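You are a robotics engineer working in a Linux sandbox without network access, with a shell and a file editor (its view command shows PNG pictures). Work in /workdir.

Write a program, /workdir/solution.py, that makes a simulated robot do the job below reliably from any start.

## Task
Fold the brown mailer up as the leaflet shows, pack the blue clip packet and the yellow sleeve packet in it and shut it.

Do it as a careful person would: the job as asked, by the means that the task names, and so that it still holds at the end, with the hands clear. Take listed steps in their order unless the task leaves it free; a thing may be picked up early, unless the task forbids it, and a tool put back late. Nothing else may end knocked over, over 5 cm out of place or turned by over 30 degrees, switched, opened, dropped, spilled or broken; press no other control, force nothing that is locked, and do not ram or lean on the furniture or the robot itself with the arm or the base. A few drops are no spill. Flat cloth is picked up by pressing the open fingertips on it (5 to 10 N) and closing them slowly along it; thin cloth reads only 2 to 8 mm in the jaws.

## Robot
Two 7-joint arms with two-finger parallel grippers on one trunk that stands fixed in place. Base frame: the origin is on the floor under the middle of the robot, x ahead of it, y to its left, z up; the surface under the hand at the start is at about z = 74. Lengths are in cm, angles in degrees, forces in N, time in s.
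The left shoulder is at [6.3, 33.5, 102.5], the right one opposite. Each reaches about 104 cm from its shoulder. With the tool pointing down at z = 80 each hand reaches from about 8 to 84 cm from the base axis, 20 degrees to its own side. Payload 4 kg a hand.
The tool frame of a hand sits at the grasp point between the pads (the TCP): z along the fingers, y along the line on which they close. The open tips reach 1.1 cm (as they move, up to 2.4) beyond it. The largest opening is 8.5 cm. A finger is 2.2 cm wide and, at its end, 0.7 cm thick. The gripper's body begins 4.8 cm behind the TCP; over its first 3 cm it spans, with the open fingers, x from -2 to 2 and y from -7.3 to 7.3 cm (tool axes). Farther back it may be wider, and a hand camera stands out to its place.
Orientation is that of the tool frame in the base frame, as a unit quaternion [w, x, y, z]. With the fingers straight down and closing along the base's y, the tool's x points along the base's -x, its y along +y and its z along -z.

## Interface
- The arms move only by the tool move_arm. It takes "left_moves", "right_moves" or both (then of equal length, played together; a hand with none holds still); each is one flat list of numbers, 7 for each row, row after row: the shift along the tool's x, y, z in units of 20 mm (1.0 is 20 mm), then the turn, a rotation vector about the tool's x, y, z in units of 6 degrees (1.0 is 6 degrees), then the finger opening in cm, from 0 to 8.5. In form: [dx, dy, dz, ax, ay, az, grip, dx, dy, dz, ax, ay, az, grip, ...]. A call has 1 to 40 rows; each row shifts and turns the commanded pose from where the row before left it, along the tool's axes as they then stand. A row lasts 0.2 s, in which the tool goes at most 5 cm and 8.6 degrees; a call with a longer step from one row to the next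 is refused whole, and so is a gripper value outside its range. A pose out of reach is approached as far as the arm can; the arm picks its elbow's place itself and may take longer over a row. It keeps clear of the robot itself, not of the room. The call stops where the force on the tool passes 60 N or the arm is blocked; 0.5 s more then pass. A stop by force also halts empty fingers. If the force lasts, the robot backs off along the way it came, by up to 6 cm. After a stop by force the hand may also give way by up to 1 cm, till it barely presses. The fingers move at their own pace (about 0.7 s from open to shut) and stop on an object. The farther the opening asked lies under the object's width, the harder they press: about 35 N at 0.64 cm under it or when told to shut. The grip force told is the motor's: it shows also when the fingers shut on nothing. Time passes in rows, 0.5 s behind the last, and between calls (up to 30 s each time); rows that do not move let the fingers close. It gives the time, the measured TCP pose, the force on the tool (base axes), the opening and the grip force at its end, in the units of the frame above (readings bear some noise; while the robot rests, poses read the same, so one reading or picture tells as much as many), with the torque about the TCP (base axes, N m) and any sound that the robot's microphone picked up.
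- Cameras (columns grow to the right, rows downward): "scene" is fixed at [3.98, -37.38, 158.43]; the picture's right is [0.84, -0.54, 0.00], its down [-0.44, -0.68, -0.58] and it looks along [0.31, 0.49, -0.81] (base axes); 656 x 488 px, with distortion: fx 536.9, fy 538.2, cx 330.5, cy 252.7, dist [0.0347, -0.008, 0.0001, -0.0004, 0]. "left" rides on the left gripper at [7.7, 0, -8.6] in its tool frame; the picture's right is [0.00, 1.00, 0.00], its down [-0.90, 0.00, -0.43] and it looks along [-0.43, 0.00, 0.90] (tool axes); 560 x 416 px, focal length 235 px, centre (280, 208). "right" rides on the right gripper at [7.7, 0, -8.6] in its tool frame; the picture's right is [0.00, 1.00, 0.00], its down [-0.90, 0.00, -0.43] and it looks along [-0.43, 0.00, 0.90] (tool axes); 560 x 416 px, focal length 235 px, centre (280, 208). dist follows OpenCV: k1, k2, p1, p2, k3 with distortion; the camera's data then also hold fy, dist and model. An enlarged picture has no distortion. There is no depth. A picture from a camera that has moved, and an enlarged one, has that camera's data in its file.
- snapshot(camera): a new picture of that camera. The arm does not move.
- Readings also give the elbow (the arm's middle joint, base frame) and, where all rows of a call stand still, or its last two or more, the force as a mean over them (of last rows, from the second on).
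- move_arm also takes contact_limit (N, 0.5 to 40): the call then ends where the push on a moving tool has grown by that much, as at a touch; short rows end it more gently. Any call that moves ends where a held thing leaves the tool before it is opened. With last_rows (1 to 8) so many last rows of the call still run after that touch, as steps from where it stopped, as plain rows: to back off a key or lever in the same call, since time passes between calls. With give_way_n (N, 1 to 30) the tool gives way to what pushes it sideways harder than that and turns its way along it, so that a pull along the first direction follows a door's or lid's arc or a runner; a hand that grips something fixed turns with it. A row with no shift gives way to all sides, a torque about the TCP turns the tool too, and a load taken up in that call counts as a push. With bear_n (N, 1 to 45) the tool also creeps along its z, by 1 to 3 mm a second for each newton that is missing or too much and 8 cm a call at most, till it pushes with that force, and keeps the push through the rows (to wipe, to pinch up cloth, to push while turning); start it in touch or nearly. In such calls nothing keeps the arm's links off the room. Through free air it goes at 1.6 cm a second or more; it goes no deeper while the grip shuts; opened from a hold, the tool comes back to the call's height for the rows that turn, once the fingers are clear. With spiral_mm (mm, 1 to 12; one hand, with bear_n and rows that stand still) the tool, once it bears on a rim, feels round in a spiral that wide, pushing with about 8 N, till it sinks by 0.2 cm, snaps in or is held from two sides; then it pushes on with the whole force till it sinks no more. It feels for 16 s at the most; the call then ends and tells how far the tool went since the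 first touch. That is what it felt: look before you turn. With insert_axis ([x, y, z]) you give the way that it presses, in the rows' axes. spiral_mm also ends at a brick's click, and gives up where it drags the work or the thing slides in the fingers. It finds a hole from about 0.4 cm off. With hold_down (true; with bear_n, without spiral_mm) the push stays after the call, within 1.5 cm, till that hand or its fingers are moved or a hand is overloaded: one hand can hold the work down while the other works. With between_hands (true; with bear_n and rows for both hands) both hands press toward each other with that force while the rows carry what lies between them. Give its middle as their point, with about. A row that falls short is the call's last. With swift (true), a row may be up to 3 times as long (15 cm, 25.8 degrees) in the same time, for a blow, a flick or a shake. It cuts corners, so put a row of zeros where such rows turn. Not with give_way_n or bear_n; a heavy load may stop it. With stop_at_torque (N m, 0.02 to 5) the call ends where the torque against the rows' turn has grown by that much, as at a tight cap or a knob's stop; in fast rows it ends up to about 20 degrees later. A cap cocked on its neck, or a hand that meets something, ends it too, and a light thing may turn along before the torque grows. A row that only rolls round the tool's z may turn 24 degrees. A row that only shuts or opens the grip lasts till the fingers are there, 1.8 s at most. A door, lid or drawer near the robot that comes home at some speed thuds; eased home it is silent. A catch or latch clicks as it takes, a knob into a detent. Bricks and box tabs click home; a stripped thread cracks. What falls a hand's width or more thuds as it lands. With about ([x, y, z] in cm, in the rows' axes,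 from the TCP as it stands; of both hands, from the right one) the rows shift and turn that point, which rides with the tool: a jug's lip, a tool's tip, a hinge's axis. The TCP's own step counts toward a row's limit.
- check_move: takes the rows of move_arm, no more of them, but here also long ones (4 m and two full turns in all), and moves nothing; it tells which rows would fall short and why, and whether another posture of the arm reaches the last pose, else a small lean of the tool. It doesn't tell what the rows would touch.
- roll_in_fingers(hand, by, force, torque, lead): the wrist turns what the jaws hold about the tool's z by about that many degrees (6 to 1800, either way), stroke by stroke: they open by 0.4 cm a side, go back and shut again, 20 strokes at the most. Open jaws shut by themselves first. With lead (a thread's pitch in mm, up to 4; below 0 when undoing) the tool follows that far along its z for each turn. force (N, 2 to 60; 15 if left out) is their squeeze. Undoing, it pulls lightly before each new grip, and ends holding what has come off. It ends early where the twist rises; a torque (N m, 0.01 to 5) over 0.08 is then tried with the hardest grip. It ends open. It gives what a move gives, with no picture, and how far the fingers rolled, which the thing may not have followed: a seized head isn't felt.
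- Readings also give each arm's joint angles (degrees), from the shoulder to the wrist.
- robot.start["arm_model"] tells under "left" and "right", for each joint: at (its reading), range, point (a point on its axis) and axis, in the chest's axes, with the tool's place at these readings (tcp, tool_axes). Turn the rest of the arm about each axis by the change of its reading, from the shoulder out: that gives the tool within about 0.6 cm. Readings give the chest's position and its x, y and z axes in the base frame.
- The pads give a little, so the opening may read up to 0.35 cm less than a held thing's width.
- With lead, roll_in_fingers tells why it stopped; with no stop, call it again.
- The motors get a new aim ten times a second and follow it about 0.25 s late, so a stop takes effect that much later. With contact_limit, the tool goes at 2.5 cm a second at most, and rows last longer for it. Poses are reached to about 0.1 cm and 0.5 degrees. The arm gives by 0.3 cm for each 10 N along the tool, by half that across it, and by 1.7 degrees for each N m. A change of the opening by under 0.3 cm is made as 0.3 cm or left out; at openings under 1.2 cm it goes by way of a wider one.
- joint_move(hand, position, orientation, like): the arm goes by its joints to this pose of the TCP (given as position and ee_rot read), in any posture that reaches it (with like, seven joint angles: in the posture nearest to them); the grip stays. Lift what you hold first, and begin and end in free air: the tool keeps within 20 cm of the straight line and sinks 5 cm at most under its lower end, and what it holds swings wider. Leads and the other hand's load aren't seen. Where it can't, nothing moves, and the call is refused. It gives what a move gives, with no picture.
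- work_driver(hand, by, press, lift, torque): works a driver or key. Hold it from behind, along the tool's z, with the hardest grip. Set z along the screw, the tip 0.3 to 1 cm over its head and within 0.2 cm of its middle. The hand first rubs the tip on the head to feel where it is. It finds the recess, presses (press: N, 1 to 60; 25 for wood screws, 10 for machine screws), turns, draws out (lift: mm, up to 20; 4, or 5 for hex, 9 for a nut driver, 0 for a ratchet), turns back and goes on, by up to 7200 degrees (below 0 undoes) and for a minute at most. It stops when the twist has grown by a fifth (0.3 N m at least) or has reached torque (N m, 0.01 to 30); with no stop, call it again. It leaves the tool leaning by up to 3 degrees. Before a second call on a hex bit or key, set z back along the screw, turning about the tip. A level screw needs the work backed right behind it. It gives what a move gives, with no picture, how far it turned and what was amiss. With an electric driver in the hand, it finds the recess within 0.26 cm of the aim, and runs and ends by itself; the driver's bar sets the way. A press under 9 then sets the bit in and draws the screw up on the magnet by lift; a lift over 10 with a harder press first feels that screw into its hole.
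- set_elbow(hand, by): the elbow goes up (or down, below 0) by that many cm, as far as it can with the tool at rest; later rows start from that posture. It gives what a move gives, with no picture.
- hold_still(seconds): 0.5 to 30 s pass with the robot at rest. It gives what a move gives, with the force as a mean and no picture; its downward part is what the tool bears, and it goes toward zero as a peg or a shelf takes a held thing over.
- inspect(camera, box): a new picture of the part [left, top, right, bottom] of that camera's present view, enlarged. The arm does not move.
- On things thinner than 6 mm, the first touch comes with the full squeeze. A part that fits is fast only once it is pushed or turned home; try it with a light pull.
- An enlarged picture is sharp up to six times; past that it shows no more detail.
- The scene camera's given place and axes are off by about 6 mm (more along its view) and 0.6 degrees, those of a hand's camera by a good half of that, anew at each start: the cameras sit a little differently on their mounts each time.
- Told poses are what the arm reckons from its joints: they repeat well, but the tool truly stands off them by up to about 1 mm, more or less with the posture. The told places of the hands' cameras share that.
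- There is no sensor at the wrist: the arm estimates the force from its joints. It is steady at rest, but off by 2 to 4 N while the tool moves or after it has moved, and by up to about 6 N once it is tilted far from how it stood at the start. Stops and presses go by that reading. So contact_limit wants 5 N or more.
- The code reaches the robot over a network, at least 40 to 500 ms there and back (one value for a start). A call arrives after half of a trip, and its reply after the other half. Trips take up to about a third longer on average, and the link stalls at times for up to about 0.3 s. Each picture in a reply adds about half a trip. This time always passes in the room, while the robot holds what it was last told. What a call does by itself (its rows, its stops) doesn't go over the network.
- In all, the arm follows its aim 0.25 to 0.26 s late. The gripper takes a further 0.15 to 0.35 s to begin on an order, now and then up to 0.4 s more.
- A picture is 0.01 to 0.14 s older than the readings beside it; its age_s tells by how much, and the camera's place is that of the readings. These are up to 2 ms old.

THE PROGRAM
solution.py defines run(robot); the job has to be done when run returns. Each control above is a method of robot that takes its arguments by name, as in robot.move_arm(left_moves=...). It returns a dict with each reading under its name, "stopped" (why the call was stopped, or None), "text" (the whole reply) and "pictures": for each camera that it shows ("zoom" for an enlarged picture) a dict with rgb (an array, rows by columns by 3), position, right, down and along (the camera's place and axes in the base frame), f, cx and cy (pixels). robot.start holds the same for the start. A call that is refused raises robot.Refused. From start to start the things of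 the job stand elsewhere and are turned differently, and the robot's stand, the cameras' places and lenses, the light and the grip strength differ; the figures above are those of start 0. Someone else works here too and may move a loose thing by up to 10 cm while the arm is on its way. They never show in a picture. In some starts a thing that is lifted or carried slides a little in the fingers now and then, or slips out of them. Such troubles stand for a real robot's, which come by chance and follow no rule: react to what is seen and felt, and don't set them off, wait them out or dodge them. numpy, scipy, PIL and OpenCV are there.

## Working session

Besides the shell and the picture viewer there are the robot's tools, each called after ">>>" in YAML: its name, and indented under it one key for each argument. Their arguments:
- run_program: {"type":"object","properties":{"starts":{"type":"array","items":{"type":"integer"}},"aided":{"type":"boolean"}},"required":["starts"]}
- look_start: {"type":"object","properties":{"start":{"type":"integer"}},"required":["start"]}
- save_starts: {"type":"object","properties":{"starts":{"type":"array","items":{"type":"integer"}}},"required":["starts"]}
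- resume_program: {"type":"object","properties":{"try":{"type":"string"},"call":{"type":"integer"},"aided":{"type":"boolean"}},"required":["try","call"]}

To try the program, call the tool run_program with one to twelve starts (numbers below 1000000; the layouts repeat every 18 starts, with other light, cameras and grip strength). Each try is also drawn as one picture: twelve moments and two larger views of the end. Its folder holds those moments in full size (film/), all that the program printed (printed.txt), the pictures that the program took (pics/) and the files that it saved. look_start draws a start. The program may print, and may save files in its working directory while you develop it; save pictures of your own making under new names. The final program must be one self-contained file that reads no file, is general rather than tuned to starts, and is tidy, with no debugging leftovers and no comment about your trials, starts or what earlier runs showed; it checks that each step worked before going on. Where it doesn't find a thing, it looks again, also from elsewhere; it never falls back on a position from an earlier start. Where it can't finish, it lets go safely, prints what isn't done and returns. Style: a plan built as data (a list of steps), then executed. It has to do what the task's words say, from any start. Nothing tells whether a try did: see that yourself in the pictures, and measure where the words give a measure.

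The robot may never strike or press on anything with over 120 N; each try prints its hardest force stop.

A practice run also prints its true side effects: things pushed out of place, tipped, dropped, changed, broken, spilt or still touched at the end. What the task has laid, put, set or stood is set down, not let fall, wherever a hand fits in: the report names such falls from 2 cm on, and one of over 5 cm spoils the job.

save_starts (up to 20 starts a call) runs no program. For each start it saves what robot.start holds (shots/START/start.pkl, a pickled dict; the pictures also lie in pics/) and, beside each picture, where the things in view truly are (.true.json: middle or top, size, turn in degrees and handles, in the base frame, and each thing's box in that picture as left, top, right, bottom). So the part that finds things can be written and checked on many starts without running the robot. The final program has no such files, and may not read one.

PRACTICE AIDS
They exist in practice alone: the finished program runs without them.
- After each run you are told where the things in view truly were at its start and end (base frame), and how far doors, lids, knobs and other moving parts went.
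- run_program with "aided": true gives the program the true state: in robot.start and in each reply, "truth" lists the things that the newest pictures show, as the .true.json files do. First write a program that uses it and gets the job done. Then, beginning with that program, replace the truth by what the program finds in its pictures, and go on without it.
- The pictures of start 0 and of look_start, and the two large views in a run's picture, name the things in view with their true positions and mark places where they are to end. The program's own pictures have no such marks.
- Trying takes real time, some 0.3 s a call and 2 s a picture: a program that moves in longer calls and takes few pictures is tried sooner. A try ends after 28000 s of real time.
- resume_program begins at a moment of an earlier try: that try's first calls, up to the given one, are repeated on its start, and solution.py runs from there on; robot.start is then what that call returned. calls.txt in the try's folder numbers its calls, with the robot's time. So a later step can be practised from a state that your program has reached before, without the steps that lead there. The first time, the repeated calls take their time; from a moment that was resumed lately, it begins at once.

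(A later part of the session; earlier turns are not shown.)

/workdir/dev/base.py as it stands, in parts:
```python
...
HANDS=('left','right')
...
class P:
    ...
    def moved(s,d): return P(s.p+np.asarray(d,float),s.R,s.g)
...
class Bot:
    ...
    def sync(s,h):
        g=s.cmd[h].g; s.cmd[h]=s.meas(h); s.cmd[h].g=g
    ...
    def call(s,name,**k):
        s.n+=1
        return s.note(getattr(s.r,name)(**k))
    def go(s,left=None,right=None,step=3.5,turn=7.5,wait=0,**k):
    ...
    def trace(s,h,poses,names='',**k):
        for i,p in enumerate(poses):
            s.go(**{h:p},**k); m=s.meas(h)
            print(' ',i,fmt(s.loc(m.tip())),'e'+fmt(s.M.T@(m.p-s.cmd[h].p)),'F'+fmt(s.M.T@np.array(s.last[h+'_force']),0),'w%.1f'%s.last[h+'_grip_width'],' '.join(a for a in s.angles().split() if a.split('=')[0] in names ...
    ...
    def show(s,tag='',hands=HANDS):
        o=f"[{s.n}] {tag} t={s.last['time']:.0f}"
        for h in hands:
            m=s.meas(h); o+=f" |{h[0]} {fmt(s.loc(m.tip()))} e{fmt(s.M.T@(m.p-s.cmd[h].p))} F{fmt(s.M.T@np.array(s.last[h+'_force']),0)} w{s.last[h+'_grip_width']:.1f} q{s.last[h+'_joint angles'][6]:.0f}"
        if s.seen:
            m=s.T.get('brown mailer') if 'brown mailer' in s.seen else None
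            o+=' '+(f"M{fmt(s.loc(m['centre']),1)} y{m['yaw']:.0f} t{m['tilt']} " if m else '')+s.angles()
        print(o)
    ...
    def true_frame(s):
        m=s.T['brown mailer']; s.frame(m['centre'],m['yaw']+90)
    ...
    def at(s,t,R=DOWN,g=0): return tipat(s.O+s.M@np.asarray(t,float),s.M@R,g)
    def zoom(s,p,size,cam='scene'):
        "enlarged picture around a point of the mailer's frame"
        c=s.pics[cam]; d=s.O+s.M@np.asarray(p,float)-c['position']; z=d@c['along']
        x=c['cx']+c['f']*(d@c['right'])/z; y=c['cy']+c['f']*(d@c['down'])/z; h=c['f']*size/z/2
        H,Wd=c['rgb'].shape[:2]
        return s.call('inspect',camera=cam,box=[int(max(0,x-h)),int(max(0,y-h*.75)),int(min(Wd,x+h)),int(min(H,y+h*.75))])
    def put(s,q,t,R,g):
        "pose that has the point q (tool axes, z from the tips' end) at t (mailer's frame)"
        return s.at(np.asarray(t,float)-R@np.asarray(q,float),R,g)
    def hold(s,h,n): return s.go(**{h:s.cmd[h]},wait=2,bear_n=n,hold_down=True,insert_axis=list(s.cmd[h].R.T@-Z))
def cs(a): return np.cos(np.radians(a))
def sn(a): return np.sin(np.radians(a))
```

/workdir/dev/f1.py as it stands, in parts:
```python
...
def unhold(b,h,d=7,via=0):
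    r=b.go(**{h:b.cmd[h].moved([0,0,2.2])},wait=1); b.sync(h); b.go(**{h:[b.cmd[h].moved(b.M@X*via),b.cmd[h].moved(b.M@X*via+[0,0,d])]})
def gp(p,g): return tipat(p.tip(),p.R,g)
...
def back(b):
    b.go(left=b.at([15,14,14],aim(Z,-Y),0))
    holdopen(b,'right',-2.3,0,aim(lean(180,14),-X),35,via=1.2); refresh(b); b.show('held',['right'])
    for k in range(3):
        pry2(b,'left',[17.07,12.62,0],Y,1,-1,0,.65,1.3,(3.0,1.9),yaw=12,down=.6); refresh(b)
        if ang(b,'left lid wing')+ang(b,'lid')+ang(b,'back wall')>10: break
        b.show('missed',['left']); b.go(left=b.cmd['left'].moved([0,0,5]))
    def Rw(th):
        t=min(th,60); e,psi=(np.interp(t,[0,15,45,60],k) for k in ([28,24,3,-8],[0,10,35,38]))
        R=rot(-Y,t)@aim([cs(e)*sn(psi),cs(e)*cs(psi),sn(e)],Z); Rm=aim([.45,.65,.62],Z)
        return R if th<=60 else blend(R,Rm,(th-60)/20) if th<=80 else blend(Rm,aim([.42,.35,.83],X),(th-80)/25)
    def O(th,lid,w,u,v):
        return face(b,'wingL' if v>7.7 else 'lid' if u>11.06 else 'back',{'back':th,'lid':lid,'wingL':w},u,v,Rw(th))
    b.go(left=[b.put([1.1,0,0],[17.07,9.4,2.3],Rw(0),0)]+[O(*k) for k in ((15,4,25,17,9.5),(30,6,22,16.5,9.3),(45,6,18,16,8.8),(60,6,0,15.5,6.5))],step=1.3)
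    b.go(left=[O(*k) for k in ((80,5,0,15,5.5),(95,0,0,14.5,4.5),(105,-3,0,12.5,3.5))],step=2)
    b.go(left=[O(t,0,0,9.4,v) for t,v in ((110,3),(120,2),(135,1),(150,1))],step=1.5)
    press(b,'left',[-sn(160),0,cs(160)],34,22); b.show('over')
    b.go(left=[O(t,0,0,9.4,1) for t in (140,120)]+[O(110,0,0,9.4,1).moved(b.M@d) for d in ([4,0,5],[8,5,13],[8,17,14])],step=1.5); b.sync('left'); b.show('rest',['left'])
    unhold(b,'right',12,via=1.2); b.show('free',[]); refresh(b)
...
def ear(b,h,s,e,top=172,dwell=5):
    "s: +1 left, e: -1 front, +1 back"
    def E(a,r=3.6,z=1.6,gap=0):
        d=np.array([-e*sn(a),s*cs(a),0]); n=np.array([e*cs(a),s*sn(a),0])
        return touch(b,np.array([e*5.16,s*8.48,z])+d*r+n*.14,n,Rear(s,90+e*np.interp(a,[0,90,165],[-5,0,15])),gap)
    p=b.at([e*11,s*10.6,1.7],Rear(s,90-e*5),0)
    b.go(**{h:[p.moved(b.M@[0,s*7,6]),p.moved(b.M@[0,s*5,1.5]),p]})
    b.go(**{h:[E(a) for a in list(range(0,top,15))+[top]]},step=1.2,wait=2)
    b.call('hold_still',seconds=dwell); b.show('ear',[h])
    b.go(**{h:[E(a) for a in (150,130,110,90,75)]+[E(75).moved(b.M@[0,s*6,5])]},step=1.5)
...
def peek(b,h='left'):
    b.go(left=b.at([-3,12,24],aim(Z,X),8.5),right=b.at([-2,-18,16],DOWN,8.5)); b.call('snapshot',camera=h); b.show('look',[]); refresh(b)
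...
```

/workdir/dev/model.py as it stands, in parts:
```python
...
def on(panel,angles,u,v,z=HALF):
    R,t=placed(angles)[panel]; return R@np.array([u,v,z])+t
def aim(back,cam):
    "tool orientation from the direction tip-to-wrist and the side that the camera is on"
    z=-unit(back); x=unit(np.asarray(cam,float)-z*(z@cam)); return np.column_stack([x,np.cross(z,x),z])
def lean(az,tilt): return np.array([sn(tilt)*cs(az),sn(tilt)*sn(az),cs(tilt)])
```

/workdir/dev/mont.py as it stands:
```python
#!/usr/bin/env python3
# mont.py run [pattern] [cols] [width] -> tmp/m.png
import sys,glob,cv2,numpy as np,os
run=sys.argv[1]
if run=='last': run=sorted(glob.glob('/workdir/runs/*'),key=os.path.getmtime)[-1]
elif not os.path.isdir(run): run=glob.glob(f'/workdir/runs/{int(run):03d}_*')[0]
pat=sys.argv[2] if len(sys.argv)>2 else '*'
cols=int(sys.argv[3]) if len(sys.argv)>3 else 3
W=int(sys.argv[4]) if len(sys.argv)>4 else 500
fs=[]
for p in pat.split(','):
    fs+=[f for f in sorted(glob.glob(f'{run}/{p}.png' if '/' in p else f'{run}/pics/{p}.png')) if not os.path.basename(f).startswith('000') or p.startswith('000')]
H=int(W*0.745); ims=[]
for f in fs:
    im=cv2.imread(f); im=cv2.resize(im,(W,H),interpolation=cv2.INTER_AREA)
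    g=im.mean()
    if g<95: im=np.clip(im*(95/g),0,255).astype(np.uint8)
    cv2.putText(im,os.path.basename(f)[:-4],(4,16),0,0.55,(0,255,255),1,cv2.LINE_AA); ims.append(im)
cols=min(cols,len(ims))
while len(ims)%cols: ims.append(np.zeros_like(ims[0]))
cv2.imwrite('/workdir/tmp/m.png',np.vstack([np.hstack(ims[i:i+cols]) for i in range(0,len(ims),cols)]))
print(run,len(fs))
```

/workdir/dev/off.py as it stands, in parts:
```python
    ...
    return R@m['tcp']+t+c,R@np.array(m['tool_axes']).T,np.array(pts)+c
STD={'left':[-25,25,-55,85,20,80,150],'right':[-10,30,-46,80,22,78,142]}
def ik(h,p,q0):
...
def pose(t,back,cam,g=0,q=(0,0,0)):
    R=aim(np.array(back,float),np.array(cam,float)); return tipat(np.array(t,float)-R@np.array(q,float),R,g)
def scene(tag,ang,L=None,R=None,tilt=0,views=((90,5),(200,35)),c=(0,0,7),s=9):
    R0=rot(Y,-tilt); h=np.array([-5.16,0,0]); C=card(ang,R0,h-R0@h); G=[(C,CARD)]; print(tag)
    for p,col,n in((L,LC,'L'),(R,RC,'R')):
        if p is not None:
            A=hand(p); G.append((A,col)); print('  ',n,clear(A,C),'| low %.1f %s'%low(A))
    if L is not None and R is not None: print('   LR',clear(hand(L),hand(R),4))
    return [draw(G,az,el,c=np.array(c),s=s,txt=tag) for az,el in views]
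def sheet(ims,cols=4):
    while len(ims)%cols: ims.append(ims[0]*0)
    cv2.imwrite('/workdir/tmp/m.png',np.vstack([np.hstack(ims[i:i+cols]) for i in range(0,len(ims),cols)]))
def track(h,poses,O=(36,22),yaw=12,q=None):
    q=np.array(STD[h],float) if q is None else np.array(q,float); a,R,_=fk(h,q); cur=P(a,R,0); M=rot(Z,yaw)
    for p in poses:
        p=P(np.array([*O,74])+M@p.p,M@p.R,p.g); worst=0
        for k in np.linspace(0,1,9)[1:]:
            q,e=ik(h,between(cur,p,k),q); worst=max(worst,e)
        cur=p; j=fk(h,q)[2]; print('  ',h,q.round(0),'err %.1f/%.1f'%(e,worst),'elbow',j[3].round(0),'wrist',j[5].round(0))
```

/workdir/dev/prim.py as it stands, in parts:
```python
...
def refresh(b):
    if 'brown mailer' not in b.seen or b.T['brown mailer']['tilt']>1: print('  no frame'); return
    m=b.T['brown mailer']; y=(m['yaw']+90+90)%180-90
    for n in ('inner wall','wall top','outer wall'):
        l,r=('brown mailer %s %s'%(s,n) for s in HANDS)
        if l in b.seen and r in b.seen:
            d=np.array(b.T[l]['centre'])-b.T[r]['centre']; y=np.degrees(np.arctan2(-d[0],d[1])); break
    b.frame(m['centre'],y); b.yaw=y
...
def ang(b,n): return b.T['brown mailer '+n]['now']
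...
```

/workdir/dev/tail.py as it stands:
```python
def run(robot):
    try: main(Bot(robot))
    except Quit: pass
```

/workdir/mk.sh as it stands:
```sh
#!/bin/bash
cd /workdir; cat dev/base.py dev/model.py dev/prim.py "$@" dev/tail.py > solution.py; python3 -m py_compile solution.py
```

View /workdir/tmp/m.png

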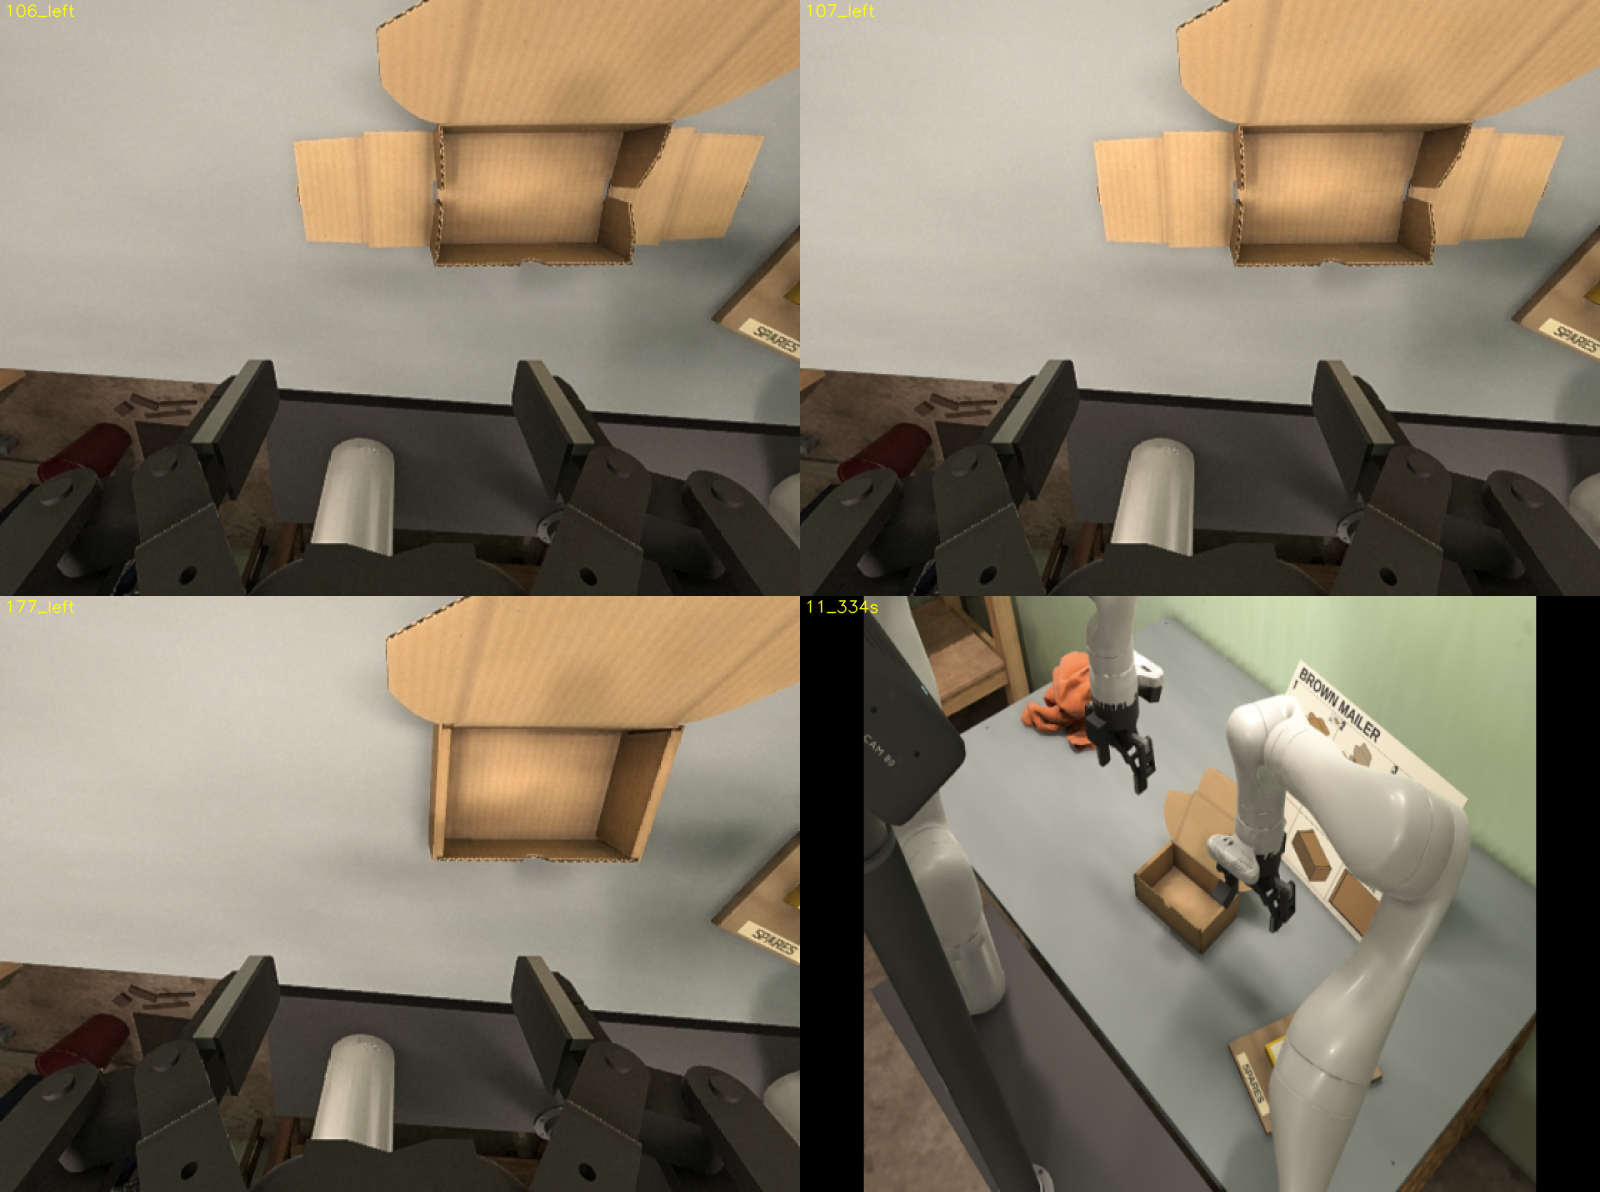

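```bash
cd /workdir
cat > tmp/k.py <<'E'
exec(open('dev/off.py').read())
B=dict(front=89,back=89,fearL=90,fearR=90,bearL=90,bearR=90,outerL=90,outerR=90,topL=90,topR=90,innerL=90,innerR=90)
H=np.array([5.26,0,6.04])
def es(l): return np.array([cs(l),0,sn(l)])
def flap(l,f,cam=1): return pose(H+9.96*es(l)+3*es(l+f)+[0,4.5,0],Y,cam*es(l+f),.3)
def wing(s,l,d,n,g):
    return pose(H+5.2*es(l)+(n-g/2-.35)*es(l+90)+[0,s*(7.7+d),0],s*Y,es(l),g)
for cam in (1,-1):
    print('flap',cam); track('left',[pose([0,12,22],Z,X),pose([10,20,20],lean(90,50),es(53)*cam)]+[flap(53,f,cam) for f in (0,55,110)],O=(44,19),yaw=5)
print('wingL'); track('left',[pose([0,12,22],Z,X),pose([10,20,20],lean(90,50),es(53)),wing(1,53,3,-1,0),wing(1,79,2.4,2.4,5),wing(1,53,-3,1,1)],O=(44,19),yaw=5)
print('wingR'); track('right',[pose([-2,-18,16],Z,-X),pose([10,-20,20],lean(-90,50),Z),wing(-1,53,3,-1,0),wing(-1,79,2.4,2.4,5),wing(-1,53,-3,1,1)],O=(44,19),yaw=5)
hr=pose([-2,-8.5,2.5],lean(180,10),-X,1); hl=pose([-2,8.5,2.5],lean(180,10),X,1)
print('hold'); track('right',[hr],O=(44,19),yaw=5); track('left',[hl],O=(44,19),yaw=5)
ims=scene('flap110',dict(B,lid=-36,flap=110,wingL=13),flap(53,110),hr)+scene('wing',dict(B,lid=-10,flap=58,wingL=45),wing(1,79,2.4,2.4,5),hr)
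ims+=scene('wingR',dict(B,lid=-10,flap=58,wingL=97,wingR=45),hl,wing(-1,79,2.4,2.4,5))
ht=pose([0,8.45,6.35],lean(90,16),Y,7,(-1.1,0,0))
def V(l,f,rho,t):
    A=H+9.96*es(l); a=A-rho*es(l)+.14*es(l-90); c=A+rho*es(l+f)+.14*es(l+f-90); d=a-c; t=np.degrees(np.arctan2(d[2],d[0]))+90
    print('V',round(t),np.linalg.norm(d).round(1)); return pose((a+c)/2+[0,-.5,0],es(t),Y,np.linalg.norm(d))
W=dict(B,wingL=97,wingR=97)
ims+=scene('V',dict(W,lid=56,flap=110),ht,V(145,110,3.5,0))+scene('V2',dict(W,lid=66,flap=108),ht,V(155,108,3.2,0))+scene('pull',dict(W,lid=1,flap=58),ht,pose([5.5-4.25,-.5,14],Z,Y,8.5))
track('right',[pose([7.8,-.5,20],lean(-90,15),Y,8.5),pose([7.8,-.5,13],lean(-90,15),Y,8.5),V(145,110,3.5,0),V(155,108,3.2,0)],O=(44,19),yaw=5); track('left',[ht],O=(44,19),yaw=5)
sheet(ims)
E
python3 tmp/k.py
```

```text
flap 1
   left [  -2.   60. -121.  142.   54.  114.  172.] err 21.6/21.6 elbow [ 42.  36. 124.] wrist [ 16.  19. 121.]
   left [-57.  51. -57.  76. 172. -79. 172.] err 22.0/29.3 elbow [ 23.  61. 129.] wrist [ 53.  60. 122.]
   left [-57.  46. -70. 124. 172.   3. 172.] err 24.3/24.3 elbow [ 22.  58. 132.] wrist [ 38.  39. 114.]
   left [ 40. 123.  85. 117. 121. 114.  79.] err 18.0/26.5 elbow [33. 11. 79.] wrist [41. 41. 84.]
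   left [ 49. 123.  73. 125. 122. 114. 140.] err 19.1/19.1 elbow [30.  7. 79.] wrist [35. 38. 82.]
flap -1
   left [  -2.   60. -121.  142.   54.  114.  172.] err 21.6/21.6 elbow [ 42.  36. 124.] wrist [ 16.  19. 121.]
   left [ -52.  107. -150.   87.   73.  114.  172.] err 2.2/20.9 elbow [30. 66. 90.] wrist [ 48.  64. 116.]
   left [ -28.  123. -172.   85.   81.  111.  172.] err 8.4/8.4 elbow [36. 51. 80.] wrist [ 55.  57. 104.]
   left [-61.  89. -64.  88. 163. -62. 137.] err 0.0/14.9 elbow [ 25.  70. 104.] wrist [51. 58. 91.]
   left [-64.  91. -69.  91. 172. -59. 172.] err 4.8/4.8 elbow [ 24.  71. 103.] wrist [50. 57. 92.]
wingL
   left [  -2.   60. -121.  142.   54.  114.  172.] err 21.6/21.6 elbow [ 42.  36. 124.] wrist [ 16.  19. 121.]
   left [-57.  51. -57.  76. 172. -79. 172.] err 22.0/29.3 elbow [ 23.  61. 129.] wrist [ 53.  60. 122.]
   left [-37.  41. -48. 142. 172.  38. 172.] err 27.2/27.2 elbow [ 27.  50. 135.] wrist [ 31.  34. 108.]
   left [ 51. 123.  62. 130. 123. 114.  63.] err 22.1/29.3 elbow [29.  7. 79.] wrist [30. 38. 80.]
   left [ 53. 123.  66. 127. 128. 114.  41.] err 19.6/21.8 elbow [28.  6. 79.] wrist [33. 37. 80.]
wingR
   right [ 17.  40. -43.  84.  28.  68. 120.] err 0.0/0.0 elbow [ 32. -26. 135.] wrist [ 44.   1. 123.]
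   right [-18.  50. -48.  85. -20.  47.  93.] err 0.0/0.0 elbow [ 36. -43. 130.] wrist [ 58. -26. 115.]
   right [-20.  95. -59.  82. -39.  43. 102.] err 0.0/0.0 elbow [ 45. -48.  99.] wrist [ 57. -24.  83.]
   right [-23.  98. -66.  89. -32.  35. 125.] err 0.0/0.0 elbow [ 44. -50.  97.] wrist [ 54. -23.  85.]
   right [-15.  97. -63.  83. -42.  36. 105.] err 0.0/0.0 elbow [ 46. -45.  98.] wrist [ 56. -18.  84.]
hold
   right [ 37.  51. -31.  87.  44.  48.  98.] err 0.0/0.0 elbow [ 32. -14. 129.] wrist [ 37.  10. 109.]
   left [ 14.  83. -72. 142.  92. 114. 172.] err 15.2/15.2 elbow [ 47.  24. 109.] wrist [ 19.  12. 100.]
flap110
   L knu+/wingL:-1.5 spr+/wingL:-0.4 fol+/wingL:-0.2 pad-/flap:0.0 pad+/flap:0.0 | low 8.7 knu+
   R pad+/innerR:0.0 pad-/outerR:0.0 fol+/innerR:0.1 fol-/outerR:0.1 pad+/topR:0.2 | low 2.3 pad+
   LR 
wing
   L pad+/wingL:-0.4 | low 6.5 wrist
   R pad+/innerR:0.0 pad-/outerR:0.0 fol+/innerR:0.1 fol-/outerR:0.1 pad+/topR:0.2 | low 2.3 pad+
   LR 
wingR
   L cam/wingL:-0.6 cam/flap:-0.3 pad+/innerL:0.0 pad-/outerL:0.0 fol+/innerL:0.1 | low 2.3 pad+
   R pad-/wingR:-0.4 | low 6.5 wrist
   LR 
V 110 4.2
V
   L pad+/topL:0.0 pad-/topL:0.0 pad+/outerL:0.1 pad-/outerL:0.1 pad+/innerL:0.3 | low 5.7 pad+
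   R pad+/lid:-0.0 pad-/flap:0.0 | low 8.2 pad-
   LR palm/cam:1.9 wrist/cam:2.4 knu-/cam:2.6 wrist/vis:3.6
V 119 4.0
V2
   L pad+/topL:0.0 pad-/topL:0.0 pad+/outerL:0.1 pad-/outerL:0.1 pad+/innerL:0.3 | low 5.7 pad+
   R pad+/lid:-0.0 pad-/flap:0.0 pad-/front:0.7 | low 6.8 pad-
   LR knu-/cam:2.3 palm/cam:3.2
pull
   L pad+/topL:0.0 pad-/topL:0.0 pad+/outerL:0.1 pad-/outerL:0.1 pad+/innerL:0.3 | low 5.7 pad+
   R pad+/lid:0.1 pad+/flap:0.2 | low 14.0 pad+
   LR wrist/cam:0.7 palm/cam:1.5 wrist/vis:3.7
V 110 4.2
V 119 4.0
   right [ 35.  53. -25.  45.   9.  74.  45.] err 0.0/0.0 elbow [ 34. -14. 128.] wrist [ 53.  11. 125.]
   right [ 34.  56. -24.  53.  10.  64.  45.] err 0.0/0.0 elbow [ 35. -14. 126.] wrist [ 53.  11. 118.]
   right [61. 46. -5. 78. 28. 49. 13.] err 0.0/0.0 elbow [ 21.  -7. 132.] wrist [ 31.  17. 114.]
   right [71. 45.  4. 86. 37. 41. -0.] err 0.0/0.0 elbow [ 16.  -5. 132.] wrist [ 25.  17. 111.]
   left [ -37.  103. -125.  126.   86.  114.  172.] err 3.7/3.7 elbow [38. 59. 93.] wrist [ 39.  34. 112.]
```

View /workdir/tmp/m.png

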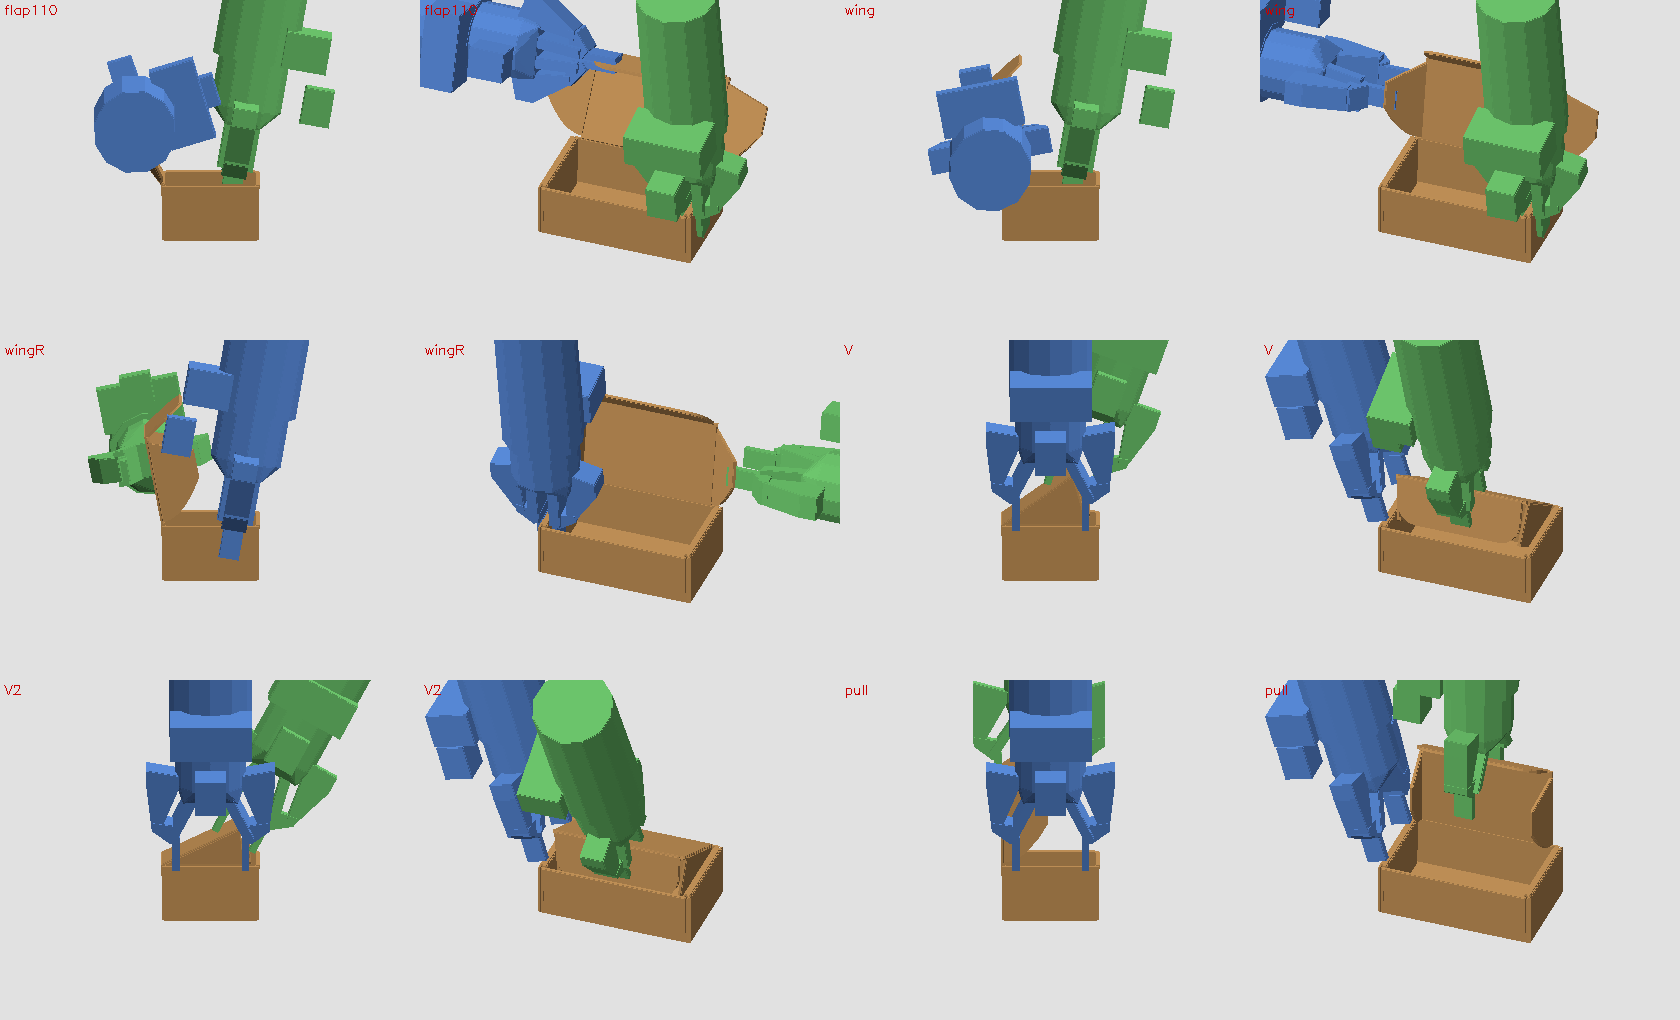

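```bash
cd /workdir; sed -i "s/STD={'left':\[-25,25,-55,85,20,80,150\]/STD={'left':[-25,25,-55,85,20,80,-30]/" dev/off.py; cat > dev/f2.py <<'E'
def es(l): return np.array([cs(l),0,sn(l)])
def hinge(b): return on('back',{'back':ang(b,'back wall')},11.06,0)
def lidang(b): return ang(b,'back wall')+ang(b,'lid')
def holdpinch(b):
    h='right'; R=aim(lean(180,10),-X); p=lambda z,g: b.at([-1.5-(z-2.5)*.18,-8.5,z],R,g)
    b.go(right=[p(12,4.5),p(2.8,4.5)]); b.go(right=p(2.8,0),wait=2); b.show('pinched',[h])
def unpinch(b):
    p=gp(b.cmd['right'],4.5); b.go(right=[p]*3+[p.moved(-p.R[:,2]*9)])
def holdtop(b):
    R=aim(lean(90,16),Y); p=b.put([-1.1,0,0],[0,8.45,6.35],R,7)
    b.go(left=[p.moved(b.M@[0,2,7]),p.moved([0,0,1.5])],wait=1); b.sync('left'); b.go(left=p.moved([0,0,.2])); b.hold('left',35); b.show('top held',['left'])
def wing(b,s):
    h=HANDS[s<0]; H=hinge(b); l0=lidang(b); N='LLW RLW lid BW TF'
    def W(dl,d,nA,nB):
        "front finger's outer face at nA, rear finger's inner face at nB"
        l=l0+dl; g=max(0,nA-.7-nB)
        return b.at(H+5.2*es(l)+(nA-.7-g/2)*es(l+90)+[0,s*(7.7+d),0],aim(s*Y,es(l)),g)
    p=W(0,3,-1.3,0)
    b.go(**{h:[b.at([6,s*22,15],aim(lean(s*90,60),es(l0)),0),p.moved(b.M@[0,s*6,0]),p]}); b.sync(h)
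    ps=[W(dl,3.3*cs(w)+.14*sn(w),3.3*sn(w)-.14,-1.8-dl*.08) for w,dl in ((0,0),(15,10),(30,18),(45,22),(60,21),(75,16))]
    ps+=[W(8,0,3.4,-2.2),W(0,-1.6,3.4,-1.5),W(0,-3.3,3.2,-1),W(0,-3.4,1.5,-.15)]
    b.trace(h,ps,N,step=.8,turn=4)
    b.call('hold_still',seconds=6); b.show('squeezed',[h])
    b.go(**{h:[W(0,-3.3,3.2,-1),W(0,-1.6,4.2,-1.5),W(0,0,4.4,-1.5),W(0,2.5,4.4,-1.5),W(0,9,4.4,-1.5).moved([0,0,3])]},step=1); b.show('wing',[h])
def flap(b):
    h='right'; H=hinge(b); l0=lidang(b); N='LLW RLW lid BW TF'
    def F(f,v,g):
        return b.at(H+9.96*es(l0)+3*es(l0+f)+[0,-v,0],aim(-Y*cs(14)+es(l0+f)*sn(14),es(l0+f)),g)
    b.go(right=[b.at([6,-22,18],aim(lean(-90,60),es(l0)),4),F(0,15,4),F(0,4.2,4)]); b.sync(h)
    b.trace(h,[F(0,4.2,0)],N,wait=2)
    b.trace(h,[F(f,4.2,0) for f in (30,60,85,106,85,62)],N)
    b.go(right=[F(62,4.2,3.5)]*3+[F(62,16,3.5)]); b.show('flap',[h])
def close(b):
    h='right'; H=hinge(b); l0=lidang(b); f0=ang(b,'tuck flap'); N='LLW RLW lid BW FW TF'
    def rear(l,rho): return H+(9.96-rho)*es(l)+.14*es(l-90)+[0,-.5,0]
    def pull(l,rho,t,g,gap=0):
        R=aim(es(t)-.12*Y,Y); k=np.sign(R[0,1]); return b.put([0,k*g/2,0],rear(l,rho)+gap*X,R,g)
    def V(l,f,rho):
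        a=rear(l,rho); c=H+9.96*es(l)+rho*es(l+f)+.14*es(l+f-90)+[0,-.5,0]; d=a-c
        return b.at((a+c)/2,aim(es(np.degrees(np.arctan2(d[2],d[0]))+90),Y),np.linalg.norm(d))
    p=pull(l0,0,90,8.5,1.5).moved([0,0,-2])
    b.go(right=[b.at([3,-9,25],aim(lean(-90,15),Y),8.5),p.moved([0,0,9]),p]); b.sync(h); b.show('behind',[h])
    ps=[pull(75,0,90,8.5,.3).moved([0,0,-2]),pull(90,2,90,8.5),pull(110,2.5,90,8.5),pull(128,3,90,8.5),pull(138,3.3,90,7.5)]
    ps+=[V(140,70,3.5),V(140,90,3.5),V(141,112,3.5),V(148,112,3.4),V(156,111,3.2),pull(158,3.2,108,6),pull(165,3,95,7.5),pull(174,2.6,90,7.5),pull(183,2.3,90,7.5)]
    b.trace(h,ps,N,step=1,turn=5); b.zoom([0,0,5],25)
    b.call('hold_still',seconds=10); b.show('shut',[h])
    b.trace(h,[b.cmd[h].moved([0,0,z]) for z in (1,3,8)],N,step=.5)
E
cat > dev/m.py <<'E'
def main(b):
    b.true_frame(); b.call('snapshot',camera='scene'); b.call('snapshot',camera='left'); refresh(b); b.call('snapshot',camera='scene')
    holdpinch(b); wing(b,1); unpinch(b); refresh(b)
    b.go(left=b.at([2,16,16],aim(lean(90,16),Y),7),right=b.at([-2,-18,16],aim(lean(-90,20),es(100)-X+Y),4))
    holdtop(b); flap(b); wing(b,-1); close(b); unhold(b,'left',10); peek(b)
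E
./mk.sh dev/f1.py dev/f2.py dev/m.py
```

```text
(no output)
```

>>> resume_program:
  try: "050_start10"
  call: 140
  aided: true

```text
start 10: the program ran to its end; ended at 482 s after 70 calls; force stops 0; side effects: none; picture: runs/051_start10/film.png
truly, at the start (base frame, cm): brown mailer middle [39.0, 18.6, 74.1], turned -91.0 degrees; blue clip packet middle [45.9, -17.6, 76.2], turned -109.0 degrees; brown mailer inside top [39.4, 18.6, 74.3], turned -91.0 degrees; yellow sleeve packet middle [37.4, -14.7, 76.2], turned -109.0 degrees; brown mailer left lid wing middle [55.2, 28.3, 74.1], turned to 0.0 degrees (shut 90.0, open 0.0); brown mailer left back ear middle [47.1, 29.3, 74.1], turned to 0.0 degrees (shut 90.0, open 0.0); spares work board middle [40.7, -15.8, 74.7], turned -109.0 degrees; brown mailer left wall top middle [39.2, 33.7, 74.1], turned to -0.0 degrees (shut 90.0, open 0.0); brown mailer left inner wall middle [39.3, 36.9, 74.1], turned to -0.0 degrees (shut 90.0, open 0.0); brown mailer left outer wall middle [39.2, 30.4, 74.1], turned to -0.0 degrees (shut 90.0, open 0.0); brown mailer lid middle [55.1, 18.4, 74.1], turned to -0.0 degrees (shut 90.0, open 0.0); brown mailer back wall middle [47.2, 18.5, 74.1], turned to -0.0 degrees (shut 90.0, open 0.0); brown mailer tuck flap middle [62.7, 18.3, 74.1], turned to -0.0 degrees (shut 90.0, open 0.0); brown mailer left front ear middle [31.2, 29.5, 74.1], turned to -0.0 degrees (shut 90.0, open 0.0); brown mailer right inner wall middle [38.8, 0.4, 74.1], turned to -0.0 degrees (shut 90.0, open 0.0); brown mailer right wall top middle [38.8, 3.6, 74.1], turned to -0.0 degrees (shut 90.0, open 0.0)
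truly, at the end (base frame, cm): brown mailer middle [45.2, 19.7, 74.1], turned -85.0 degrees; blue clip packet middle [45.9, -17.6, 76.2], turned -109.0 degrees; brown mailer inside top [45.6, 19.7, 74.3], turned -85.0 degrees; yellow sleeve packet middle [37.4, -14.7, 76.2], turned -109.0 degrees; brown mailer right wall top middle [46.0, 11.2, 80.0], turned to 92.0 degrees (shut 90.0, open 0.0); brown mailer right lid wing middle [45.6, 12.4, 81.2], turned to 101.7 degrees (shut 90.0, open 0.0); brown mailer tuck flap middle [40.7, 19.2, 87.9], turned to -21.6 degrees (shut 90.0, open 0.0); brown mailer right outer wall middle [46.0, 10.8, 77.1], turned to 89.5 degrees (shut 90.0, open 0.0); brown mailer right front ear middle [43.1, 10.9, 77.0], turned to 89.4 degrees (shut 90.0, open 0.0); brown mailer right inner wall middle [46.0, 11.5, 77.2], turned to 87.3 degrees (shut 90.0, open 0.0); brown mailer left lid wing middle [44.3, 26.9, 81.2], turned to 101.7 degrees (shut 90.0, open 0.0); brown mailer left wall top middle [44.4, 28.1, 80.0], turned to 94.1 degrees (shut 90.0, open 0.0); brown mailer lid middle [46.2, 19.7, 82.9], turned to 54.2 degrees (shut 90.0, open 0.0); brown mailer left front ear middle [41.5, 27.8, 77.0], turned to 89.8 degrees (shut 90.0, open 0.0); brown mailer left outer wall middle [44.4, 28.5, 77.1], turned to 89.6 degrees (shut 90.0, open 0.0); brown mailer left inner wall middle [44.4, 27.8, 77.1], turned to 85.2 degrees (shut 90.0, open 0.0)
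truly, parts that move: brown mailer left lid wing turns from 90 (shut) to 0 (open) degrees: 0 at the start, 0 to 171.7 on the way, 101.7 at the end; brown mailer left back ear turns from 90 (shut) to 0 (open) degrees: 0 at the start, 0 to 97.9 on the way, 89.8 at the end; brown mailer left wall top turns from 90 (shut) to 0 (open) degrees: -0 at the start, -0 to 98.4 on the way, 94.1 at the end; brown mailer left inner wall turns from 90 (shut) to 0 (open) degrees: -0 at the start, -0 to 109.3 on the way, 85.2 at the end; brown mailer left outer wall turns from 90 (shut) to 0 (open) degrees: -0 at the start, -0 to 90.7 on the way, 89.6 at the end; brown mailer lid turns from 90 (shut) to 0 (open) degrees: -0 at the start, -41.2 to 88.3 on the way, 54.2 at the end; brown mailer back wall turns from 90 (shut) to 0 (open) degrees: -0 at the start, -0 to 91.3 on the way, 91 at the end; brown mailer tuck flap turns from 90 (shut) to 0 (open) degrees: -0 at the start, -71.9 to 104.2 on the way, -21.6 at the end
7.91,-4.35,10.46) e(0.03,-0.04,0.01) F(-0,1,2) w0.8 q95 M(0.1,-0.0,0.3) y-85 t1 BW=91 LBE=91 LFE=90 LIW=85 LLW=102 LOW=90 LWT=94 lid=-36 RBE=89 RLW=172 RWT=93 TF=52
[45] wing t=434 |r (7.23,-16.72,13.89) e(-0.03,0.00,-0.01) F(-1,2,2) w5.3 q92 M(0.2,-0.0,0.2) y-85 t0 BW=90 FW=90 LBE=91 LFE=90 LIW=85 LLW=102 LOW=90 LWT=94 lid=-33 RBE=89 RLW=102 RWT=92
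[46] behind t=438 |r (7.95,-0.48,12.39) e(0.00,0.00,0.00) F(-1,1,3) w8.5 q42 M(0.2,-0.0,0.1) y-85 t0 BW=90 FW=90 LBE=91 LFE=90 LIW=85 LLW=102 LOW=90 LWT=94 lid=-41 RLW=102 RWT=92 TF=73
  0 (4.14,-0.51,14.10) e(0.21,-0.01,0.48) F(4,1,7) w8.5 BW=91 FW=90 LLW=102 lid=-19 RLW=102 TF=54
  1 (1.24,-0.52,14.58) e(0.17,-0.02,0.58) F(3,0,10) w8.6 BW=91 FW=90 LLW=102 lid=-2 RLW=102 TF=37
  2 (-1.22,-0.51,14.26) e(0.25,-0.01,1.16) F(0,-2,18) w8.6 BW=91 FW=90 LLW=102 lid=14 RLW=102 TF=19
  3 (-3.41,-0.54,11.88) e(-0.16,-0.04,0.27) F(-2,0,7) w8.5 BW=89 FW=90 LLW=102 lid=52 RLW=102 TF=-48
  4 (-3.57,-0.48,10.80) e(-0.12,0.03,0.19) F(-1,-1,6) w7.5 BW=90 FW=90 LLW=102 lid=56 RLW=102 TF=-59
  5 (-2.62,-0.75,10.62) e(0.01,-0.26,0.07) F(-1,-4,5) w5.9 BW=90 FW=90 LLW=102 lid=54 RLW=102 TF=-72
  6 (-2.33,-0.71,10.13) e(-0.07,-0.21,0.06) F(-1,-3,3) w5.1 FW=90 LLW=102 lid=56 RLW=102 TF=-67
  7 (-1.74,-0.70,9.61) e(0.02,-0.20,-0.00) F(-1,-3,4) w4.2 FW=90 LLW=102 lid=60 RLW=102 TF=-64
  8 (-2.19,-0.72,8.85) e(-0.00,-0.23,0.01) F(-1,-2,4) w4.2 FW=90 LLW=102 lid=66 RLW=102 TF=-61
  9 (-2.72,-0.71,7.88) e(-0.11,-0.22,-0.03) F(-2,-2,5) w3.8 FW=90 LLW=102 lid=72 RLW=102 TF=-56
  10 (-4.22,-0.27,7.93) e(-0.30,0.23,0.13) F(-2,3,5) w6.1 FW=90 LLW=102 lid=71 RLW=102 TF=-56
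  11 (-5.32,-0.58,7.69) e(-0.06,-0.08,0.03) F(-1,1,4) w7.5 FW=90 LLW=102 lid=75 RLW=102 TF=-22
  12 (-5.92,-0.58,6.94) e(-0.02,-0.09,-0.02) F(1,-0,3) w7.5 FW=90 LLW=102 lid=84 RLW=102 TF=-22
  13 (-5.96,-0.57,6.22) e(0.27,-0.07,0.41) F(2,-3,10) w7.6 FW=90 LLW=102 lid=88 RLW=102 TF=-22
[62] shut t=469 |r (-6.05,-0.53,6.26) e(0.17,-0.03,0.45) F(1,-3,10) w7.6 q25 M(0.3,0.1,0.1) y-85 t0 FW=90 LBE=90 LFE=90 LIW=85 LLW=102 LOW=90 LWT=94 lid=88 RFE=89 RLW=102 RWT=92 TF=-22
  0 (-6.30,-0.54,6.74) e(-0.06,-0.04,-0.05) F(-1,-1,1) w7.5 FW=90 LLW=102 lid=86 RLW=102 TF=-22
  1 (-6.26,-0.58,8.72) e(-0.01,-0.08,-0.07) F(-0,-0,1) w7.5 FW=90 LLW=102 lid=71 RLW=102 TF=-22
  2 (-6.24,-0.58,13.70) e(0.01,-0.08,-0.07) F(0,0,0) w7.5 BW=91 FW=90 LLW=102 lid=54 RLW=102 TF=-22
[70] look t=482 M(0.3,0.1,0.1) y-85 t0 LFE=90 LLW=102 LOW=90 LWT=94 lid=54 RBE=90 RFE=89 RIW=87 RLW=102 ROW=90 RWT=92 TF=-22
```

```bash
cd /workdir; head -48 runs/051_start10/printed.txt | cut -c1-150; python3 dev/mont.py 51 'film/0[5-9]*,film/10*' 3 640
```

```text
[5] pinched t=340 |r (-1.59,-8.56,2.79) e(-0.02,-0.06,0.02) F(-1,1,0) w0.9 q98 M(0.0,0.0,0.2) y-85 t0 BW=89 FW=89 LFE=89 LIW=85 LWT=94 lid=-36 RBE=89 
  0 (9.40,11.02,9.48) e(0.01,0.02,0.05) F(4,-3,2) w1.0 BW=89 LLW=12
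  1 (8.67,10.93,10.17) e(-0.05,0.01,0.06) F(4,-4,3) w2.5 BW=90 LLW=19
  2 (8.00,10.61,10.67) e(-0.03,-0.02,0.09) F(4,-3,3) w4.1 BW=91 LLW=27
  3 (7.46,10.14,10.88) e(-0.06,0.01,0.06) F(4,-2,3) w5.0 BW=91 LLW=39
  4 (7.23,9.54,10.91) e(-0.08,0.05,0.05) F(4,-1,4) w5.6 LLW=50
  5 (7.30,8.77,10.81) e(-0.09,0.05,0.02) F(4,-1,3) w5.6 LLW=66
  6 (7.36,7.72,10.73) e(-0.13,0.01,-0.00) F(2,-1,3) w5.0 LLW=87 lid=-28
  7 (7.73,6.12,10.59) e(-0.09,0.02,0.01) F(1,-1,2) w4.2 LLW=118 lid=-34
  8 (7.55,4.39,10.74) e(-0.15,0.00,0.06) F(1,-2,3) w3.4 BW=90 LLW=140 lid=-38
  9 (7.96,4.28,10.47) e(-0.10,-0.02,0.05) F(3,-4,3) w0.8 BW=90 LLW=172 lid=-36
[17] squeezed t=366 |l (7.97,4.28,10.47) e(-0.09,-0.03,0.05) F(3,-4,3) w0.8 q112 M(0.0,0.0,0.2) y-85 t0 BW=90 FW=90 LBE=89 LLW=172 LWT=94 lid=-36 RBE=
[18] wing t=370 |l (7.31,16.64,13.90) e(-0.13,-0.03,0.02) F(2,-3,3) w5.0 q104 M(0.1,-0.0,0.2) y-85 t0 BW=90 FW=90 LBE=89 LLW=102 LWT=94 lid=-37 RBE=90
[23] top held t=384 |l (0.06,9.52,5.88) e(0.00,0.00,0.00) F(-3,-1,29) w7.2 q-47 M(0.0,0.0,0.2) y-85 t1 BW=90 FW=90 LBE=90 LFE=90 LIW=85 LLW=102 LOW=90
  0 (12.86,-4.29,16.50) e(-0.01,-0.11,0.06) F(0,0,2) w0.3 BW=90 LLW=102 lid=-37
  0 (11.30,-4.26,17.24) e(-0.13,-0.07,0.22) F(1,-2,5) w0.3 BW=90 LLW=102 lid=-36 TF=28
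  1 (9.82,-4.26,17.01) e(-0.06,-0.08,0.22) F(2,-1,6) w0.3 BW=91 LLW=102 lid=-36 TF=58
  2 (8.70,-4.29,16.30) e(-0.13,-0.11,0.26) F(1,-1,5) w0.3 BW=91 LLW=102 lid=-35 TF=83
  3 (8.08,-4.33,15.38) e(-0.17,-0.15,0.28) F(1,-1,7) w0.3 BW=91 LLW=102 lid=-35 TF=104
  4 (8.77,-4.24,16.23) e(-0.06,-0.06,0.21) F(1,-0,4) w0.3 BW=91 LLW=102 lid=-37 TF=85
  5 (9.75,-4.22,16.90) e(-0.05,-0.03,0.17) F(0,-4,5) w0.3 BW=91 LLW=102 lid=-37 TF=62
[32] flap t=404 |r (9.71,-15.90,16.81) e(-0.10,0.10,0.07) F(-0,2,2) w3.5 q121 M(0.1,0.1,0.2) y-85 t0 BW=91 FW=90 LBE=90 LFE=90 LIW=85 LLW=102 LOW=90 L
  0 (9.21,-10.91,9.46) e(0.00,0.09,-0.01) F(0,0,2) w1.0 BW=90 LLW=102 RLW=4
  1 (8.56,-10.94,10.18) e(0.03,-0.02,0.02) F(1,1,1) w2.6 BW=91 LLW=102 RLW=11
  2 (7.89,-10.61,10.66) e(0.04,0.02,0.05) F(0,-1,0) w4.0 BW=91 LLW=102 RLW=21
  3 (7.34,-10.11,10.82) e(-0.00,0.02,-0.04) F(2,-0,1) w5.0 BW=91 LLW=102 RLW=32
  4 (7.17,-9.53,10.91) e(0.03,-0.05,0.04) F(1,-2,2) w5.5 BW=91 LLW=102 RLW=42
  5 (7.20,-8.83,10.87) e(-0.00,-0.12,0.07) F(0,-2,2) w5.5 LLW=102 lid=-15 RLW=56
  6 (7.21,-7.72,10.81) e(-0.08,-0.01,0.06) F(-1,-2,2) w5.0 LLW=102 lid=-23 RLW=77
  7 (7.64,-6.16,10.65) e(-0.02,-0.06,0.04) F(-1,-2,3) w4.2 LLW=102 lid=-30 RLW=114
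  8 (7.51,-4.34,10.68) e(-0.02,0.06,-0.02) F(-2,-0,2) w3.5 LLW=102 lid=-35 RLW=141 TF=52
  9 (7.99,-4.32,10.41) e(0.11,-0.02,-0.04) F(0,3,2) w0.8 BW=90 LLW=102 lid=-35 RLW=172 TF=52
[44] squeezed t=430 |r (7.91,-4.35,10.46) e(0.03,-0.04,0.01) F(-0,1,2) w0.8 q95 M(0.1,-0.0,0.3) y-85 t1 BW=91 LBE=91 LFE=90 LIW=85 LLW=102 LOW=90 LWT=
[45] wing t=434 |r (7.23,-16.72,13.89) e(-0.03,0.00,-0.01) F(-1,2,2) w5.3 q92 M(0.2,-0.0,0.2) y-85 t0 BW=90 FW=90 LBE=91 LFE=90 LIW=85 LLW=102 LOW=90 
[46] behind t=438 |r (7.95,-0.48,12.39) e(0.00,0.00,0.00) F(-1,1,3) w8.5 q42 M(0.2,-0.0,0.1) y-85 t0 BW=90 FW=90 LBE=91 LFE=90 LIW=85 LLW=102 LOW=90 L
  0 (4.14,-0.51,14.10) e(0.21,-0.01,0.48) F(4,1,7) w8.5 BW=91 FW=90 LLW=102 lid=-19 RLW=102 TF=54
  1 (1.24,-0.52,14.58) e(0.17,-0.02,0.58) F(3,0,10) w8.6 BW=91 FW=90 LLW=102 lid=-2 RLW=102 TF=37
  2 (-1.22,-0.51,14.26) e(0.25,-0.01,1.16) F(0,-2,18) w8.6 BW=91 FW=90 LLW=102 lid=14 RLW=102 TF=19
  3 (-3.41,-0.54,11.88) e(-0.16,-0.04,0.27) F(-2,0,7) w8.5 BW=89 FW=90 LLW=102 lid=52 RLW=102 TF=-48
  4 (-3.57,-0.48,10.80) e(-0.12,0.03,0.19) F(-1,-1,6) w7.5 BW=90 FW=90 LLW=102 lid=56 RLW=102 TF=-59
  5 (-2.62,-0.75,10.62) e(0.01,-0.26,0.07) F(-1,-4,5) w5.9 BW=90 FW=90 LLW=102 lid=54 RLW=102 TF=-72
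  6 (-2.33,-0.71,10.13) e(-0.07,-0.21,0.06) F(-1,-3,3) w5.1 FW=90 LLW=102 lid=56 RLW=102 TF=-67
  7 (-1.74,-0.70,9.61) e(0.02,-0.20,-0.00) F(-1,-3,4) w4.2 FW=90 LLW=102 lid=60 RLW=102 TF=-64
  8 (-2.19,-0.72,8.85) e(-0.00,-0.23,0.01) F(-1,-2,4) w4.2 FW=90 LLW=102 lid=66 RLW=102 TF=-61
  9 (-2.72,-0.71,7.88) e(-0.11,-0.22,-0.03) F(-2,-2,5) w3.8 FW=90 LLW=102 lid=72 RLW=102 TF=-56
  10 (-4.22,-0.27,7.93) e(-0.30,0.23,0.13) F(-2,3,5) w6.1 FW=90 LLW=102 lid=71 RLW=102 TF=-56
  11 (-5.32,-0.58,7.69) e(-0.06,-0.08,0.03) F(-1,1,4) w7.5 FW=90 LLW=102 lid=75 RLW=102 TF=-22
  12 (-5.92,-0.58,6.94) e(-0.02,-0.09,-0.02) F(1,-0,3) w7.5 FW=90 LLW=102 lid=84 RLW=102 TF=-22
/workdir/runs/051_start10 6
```

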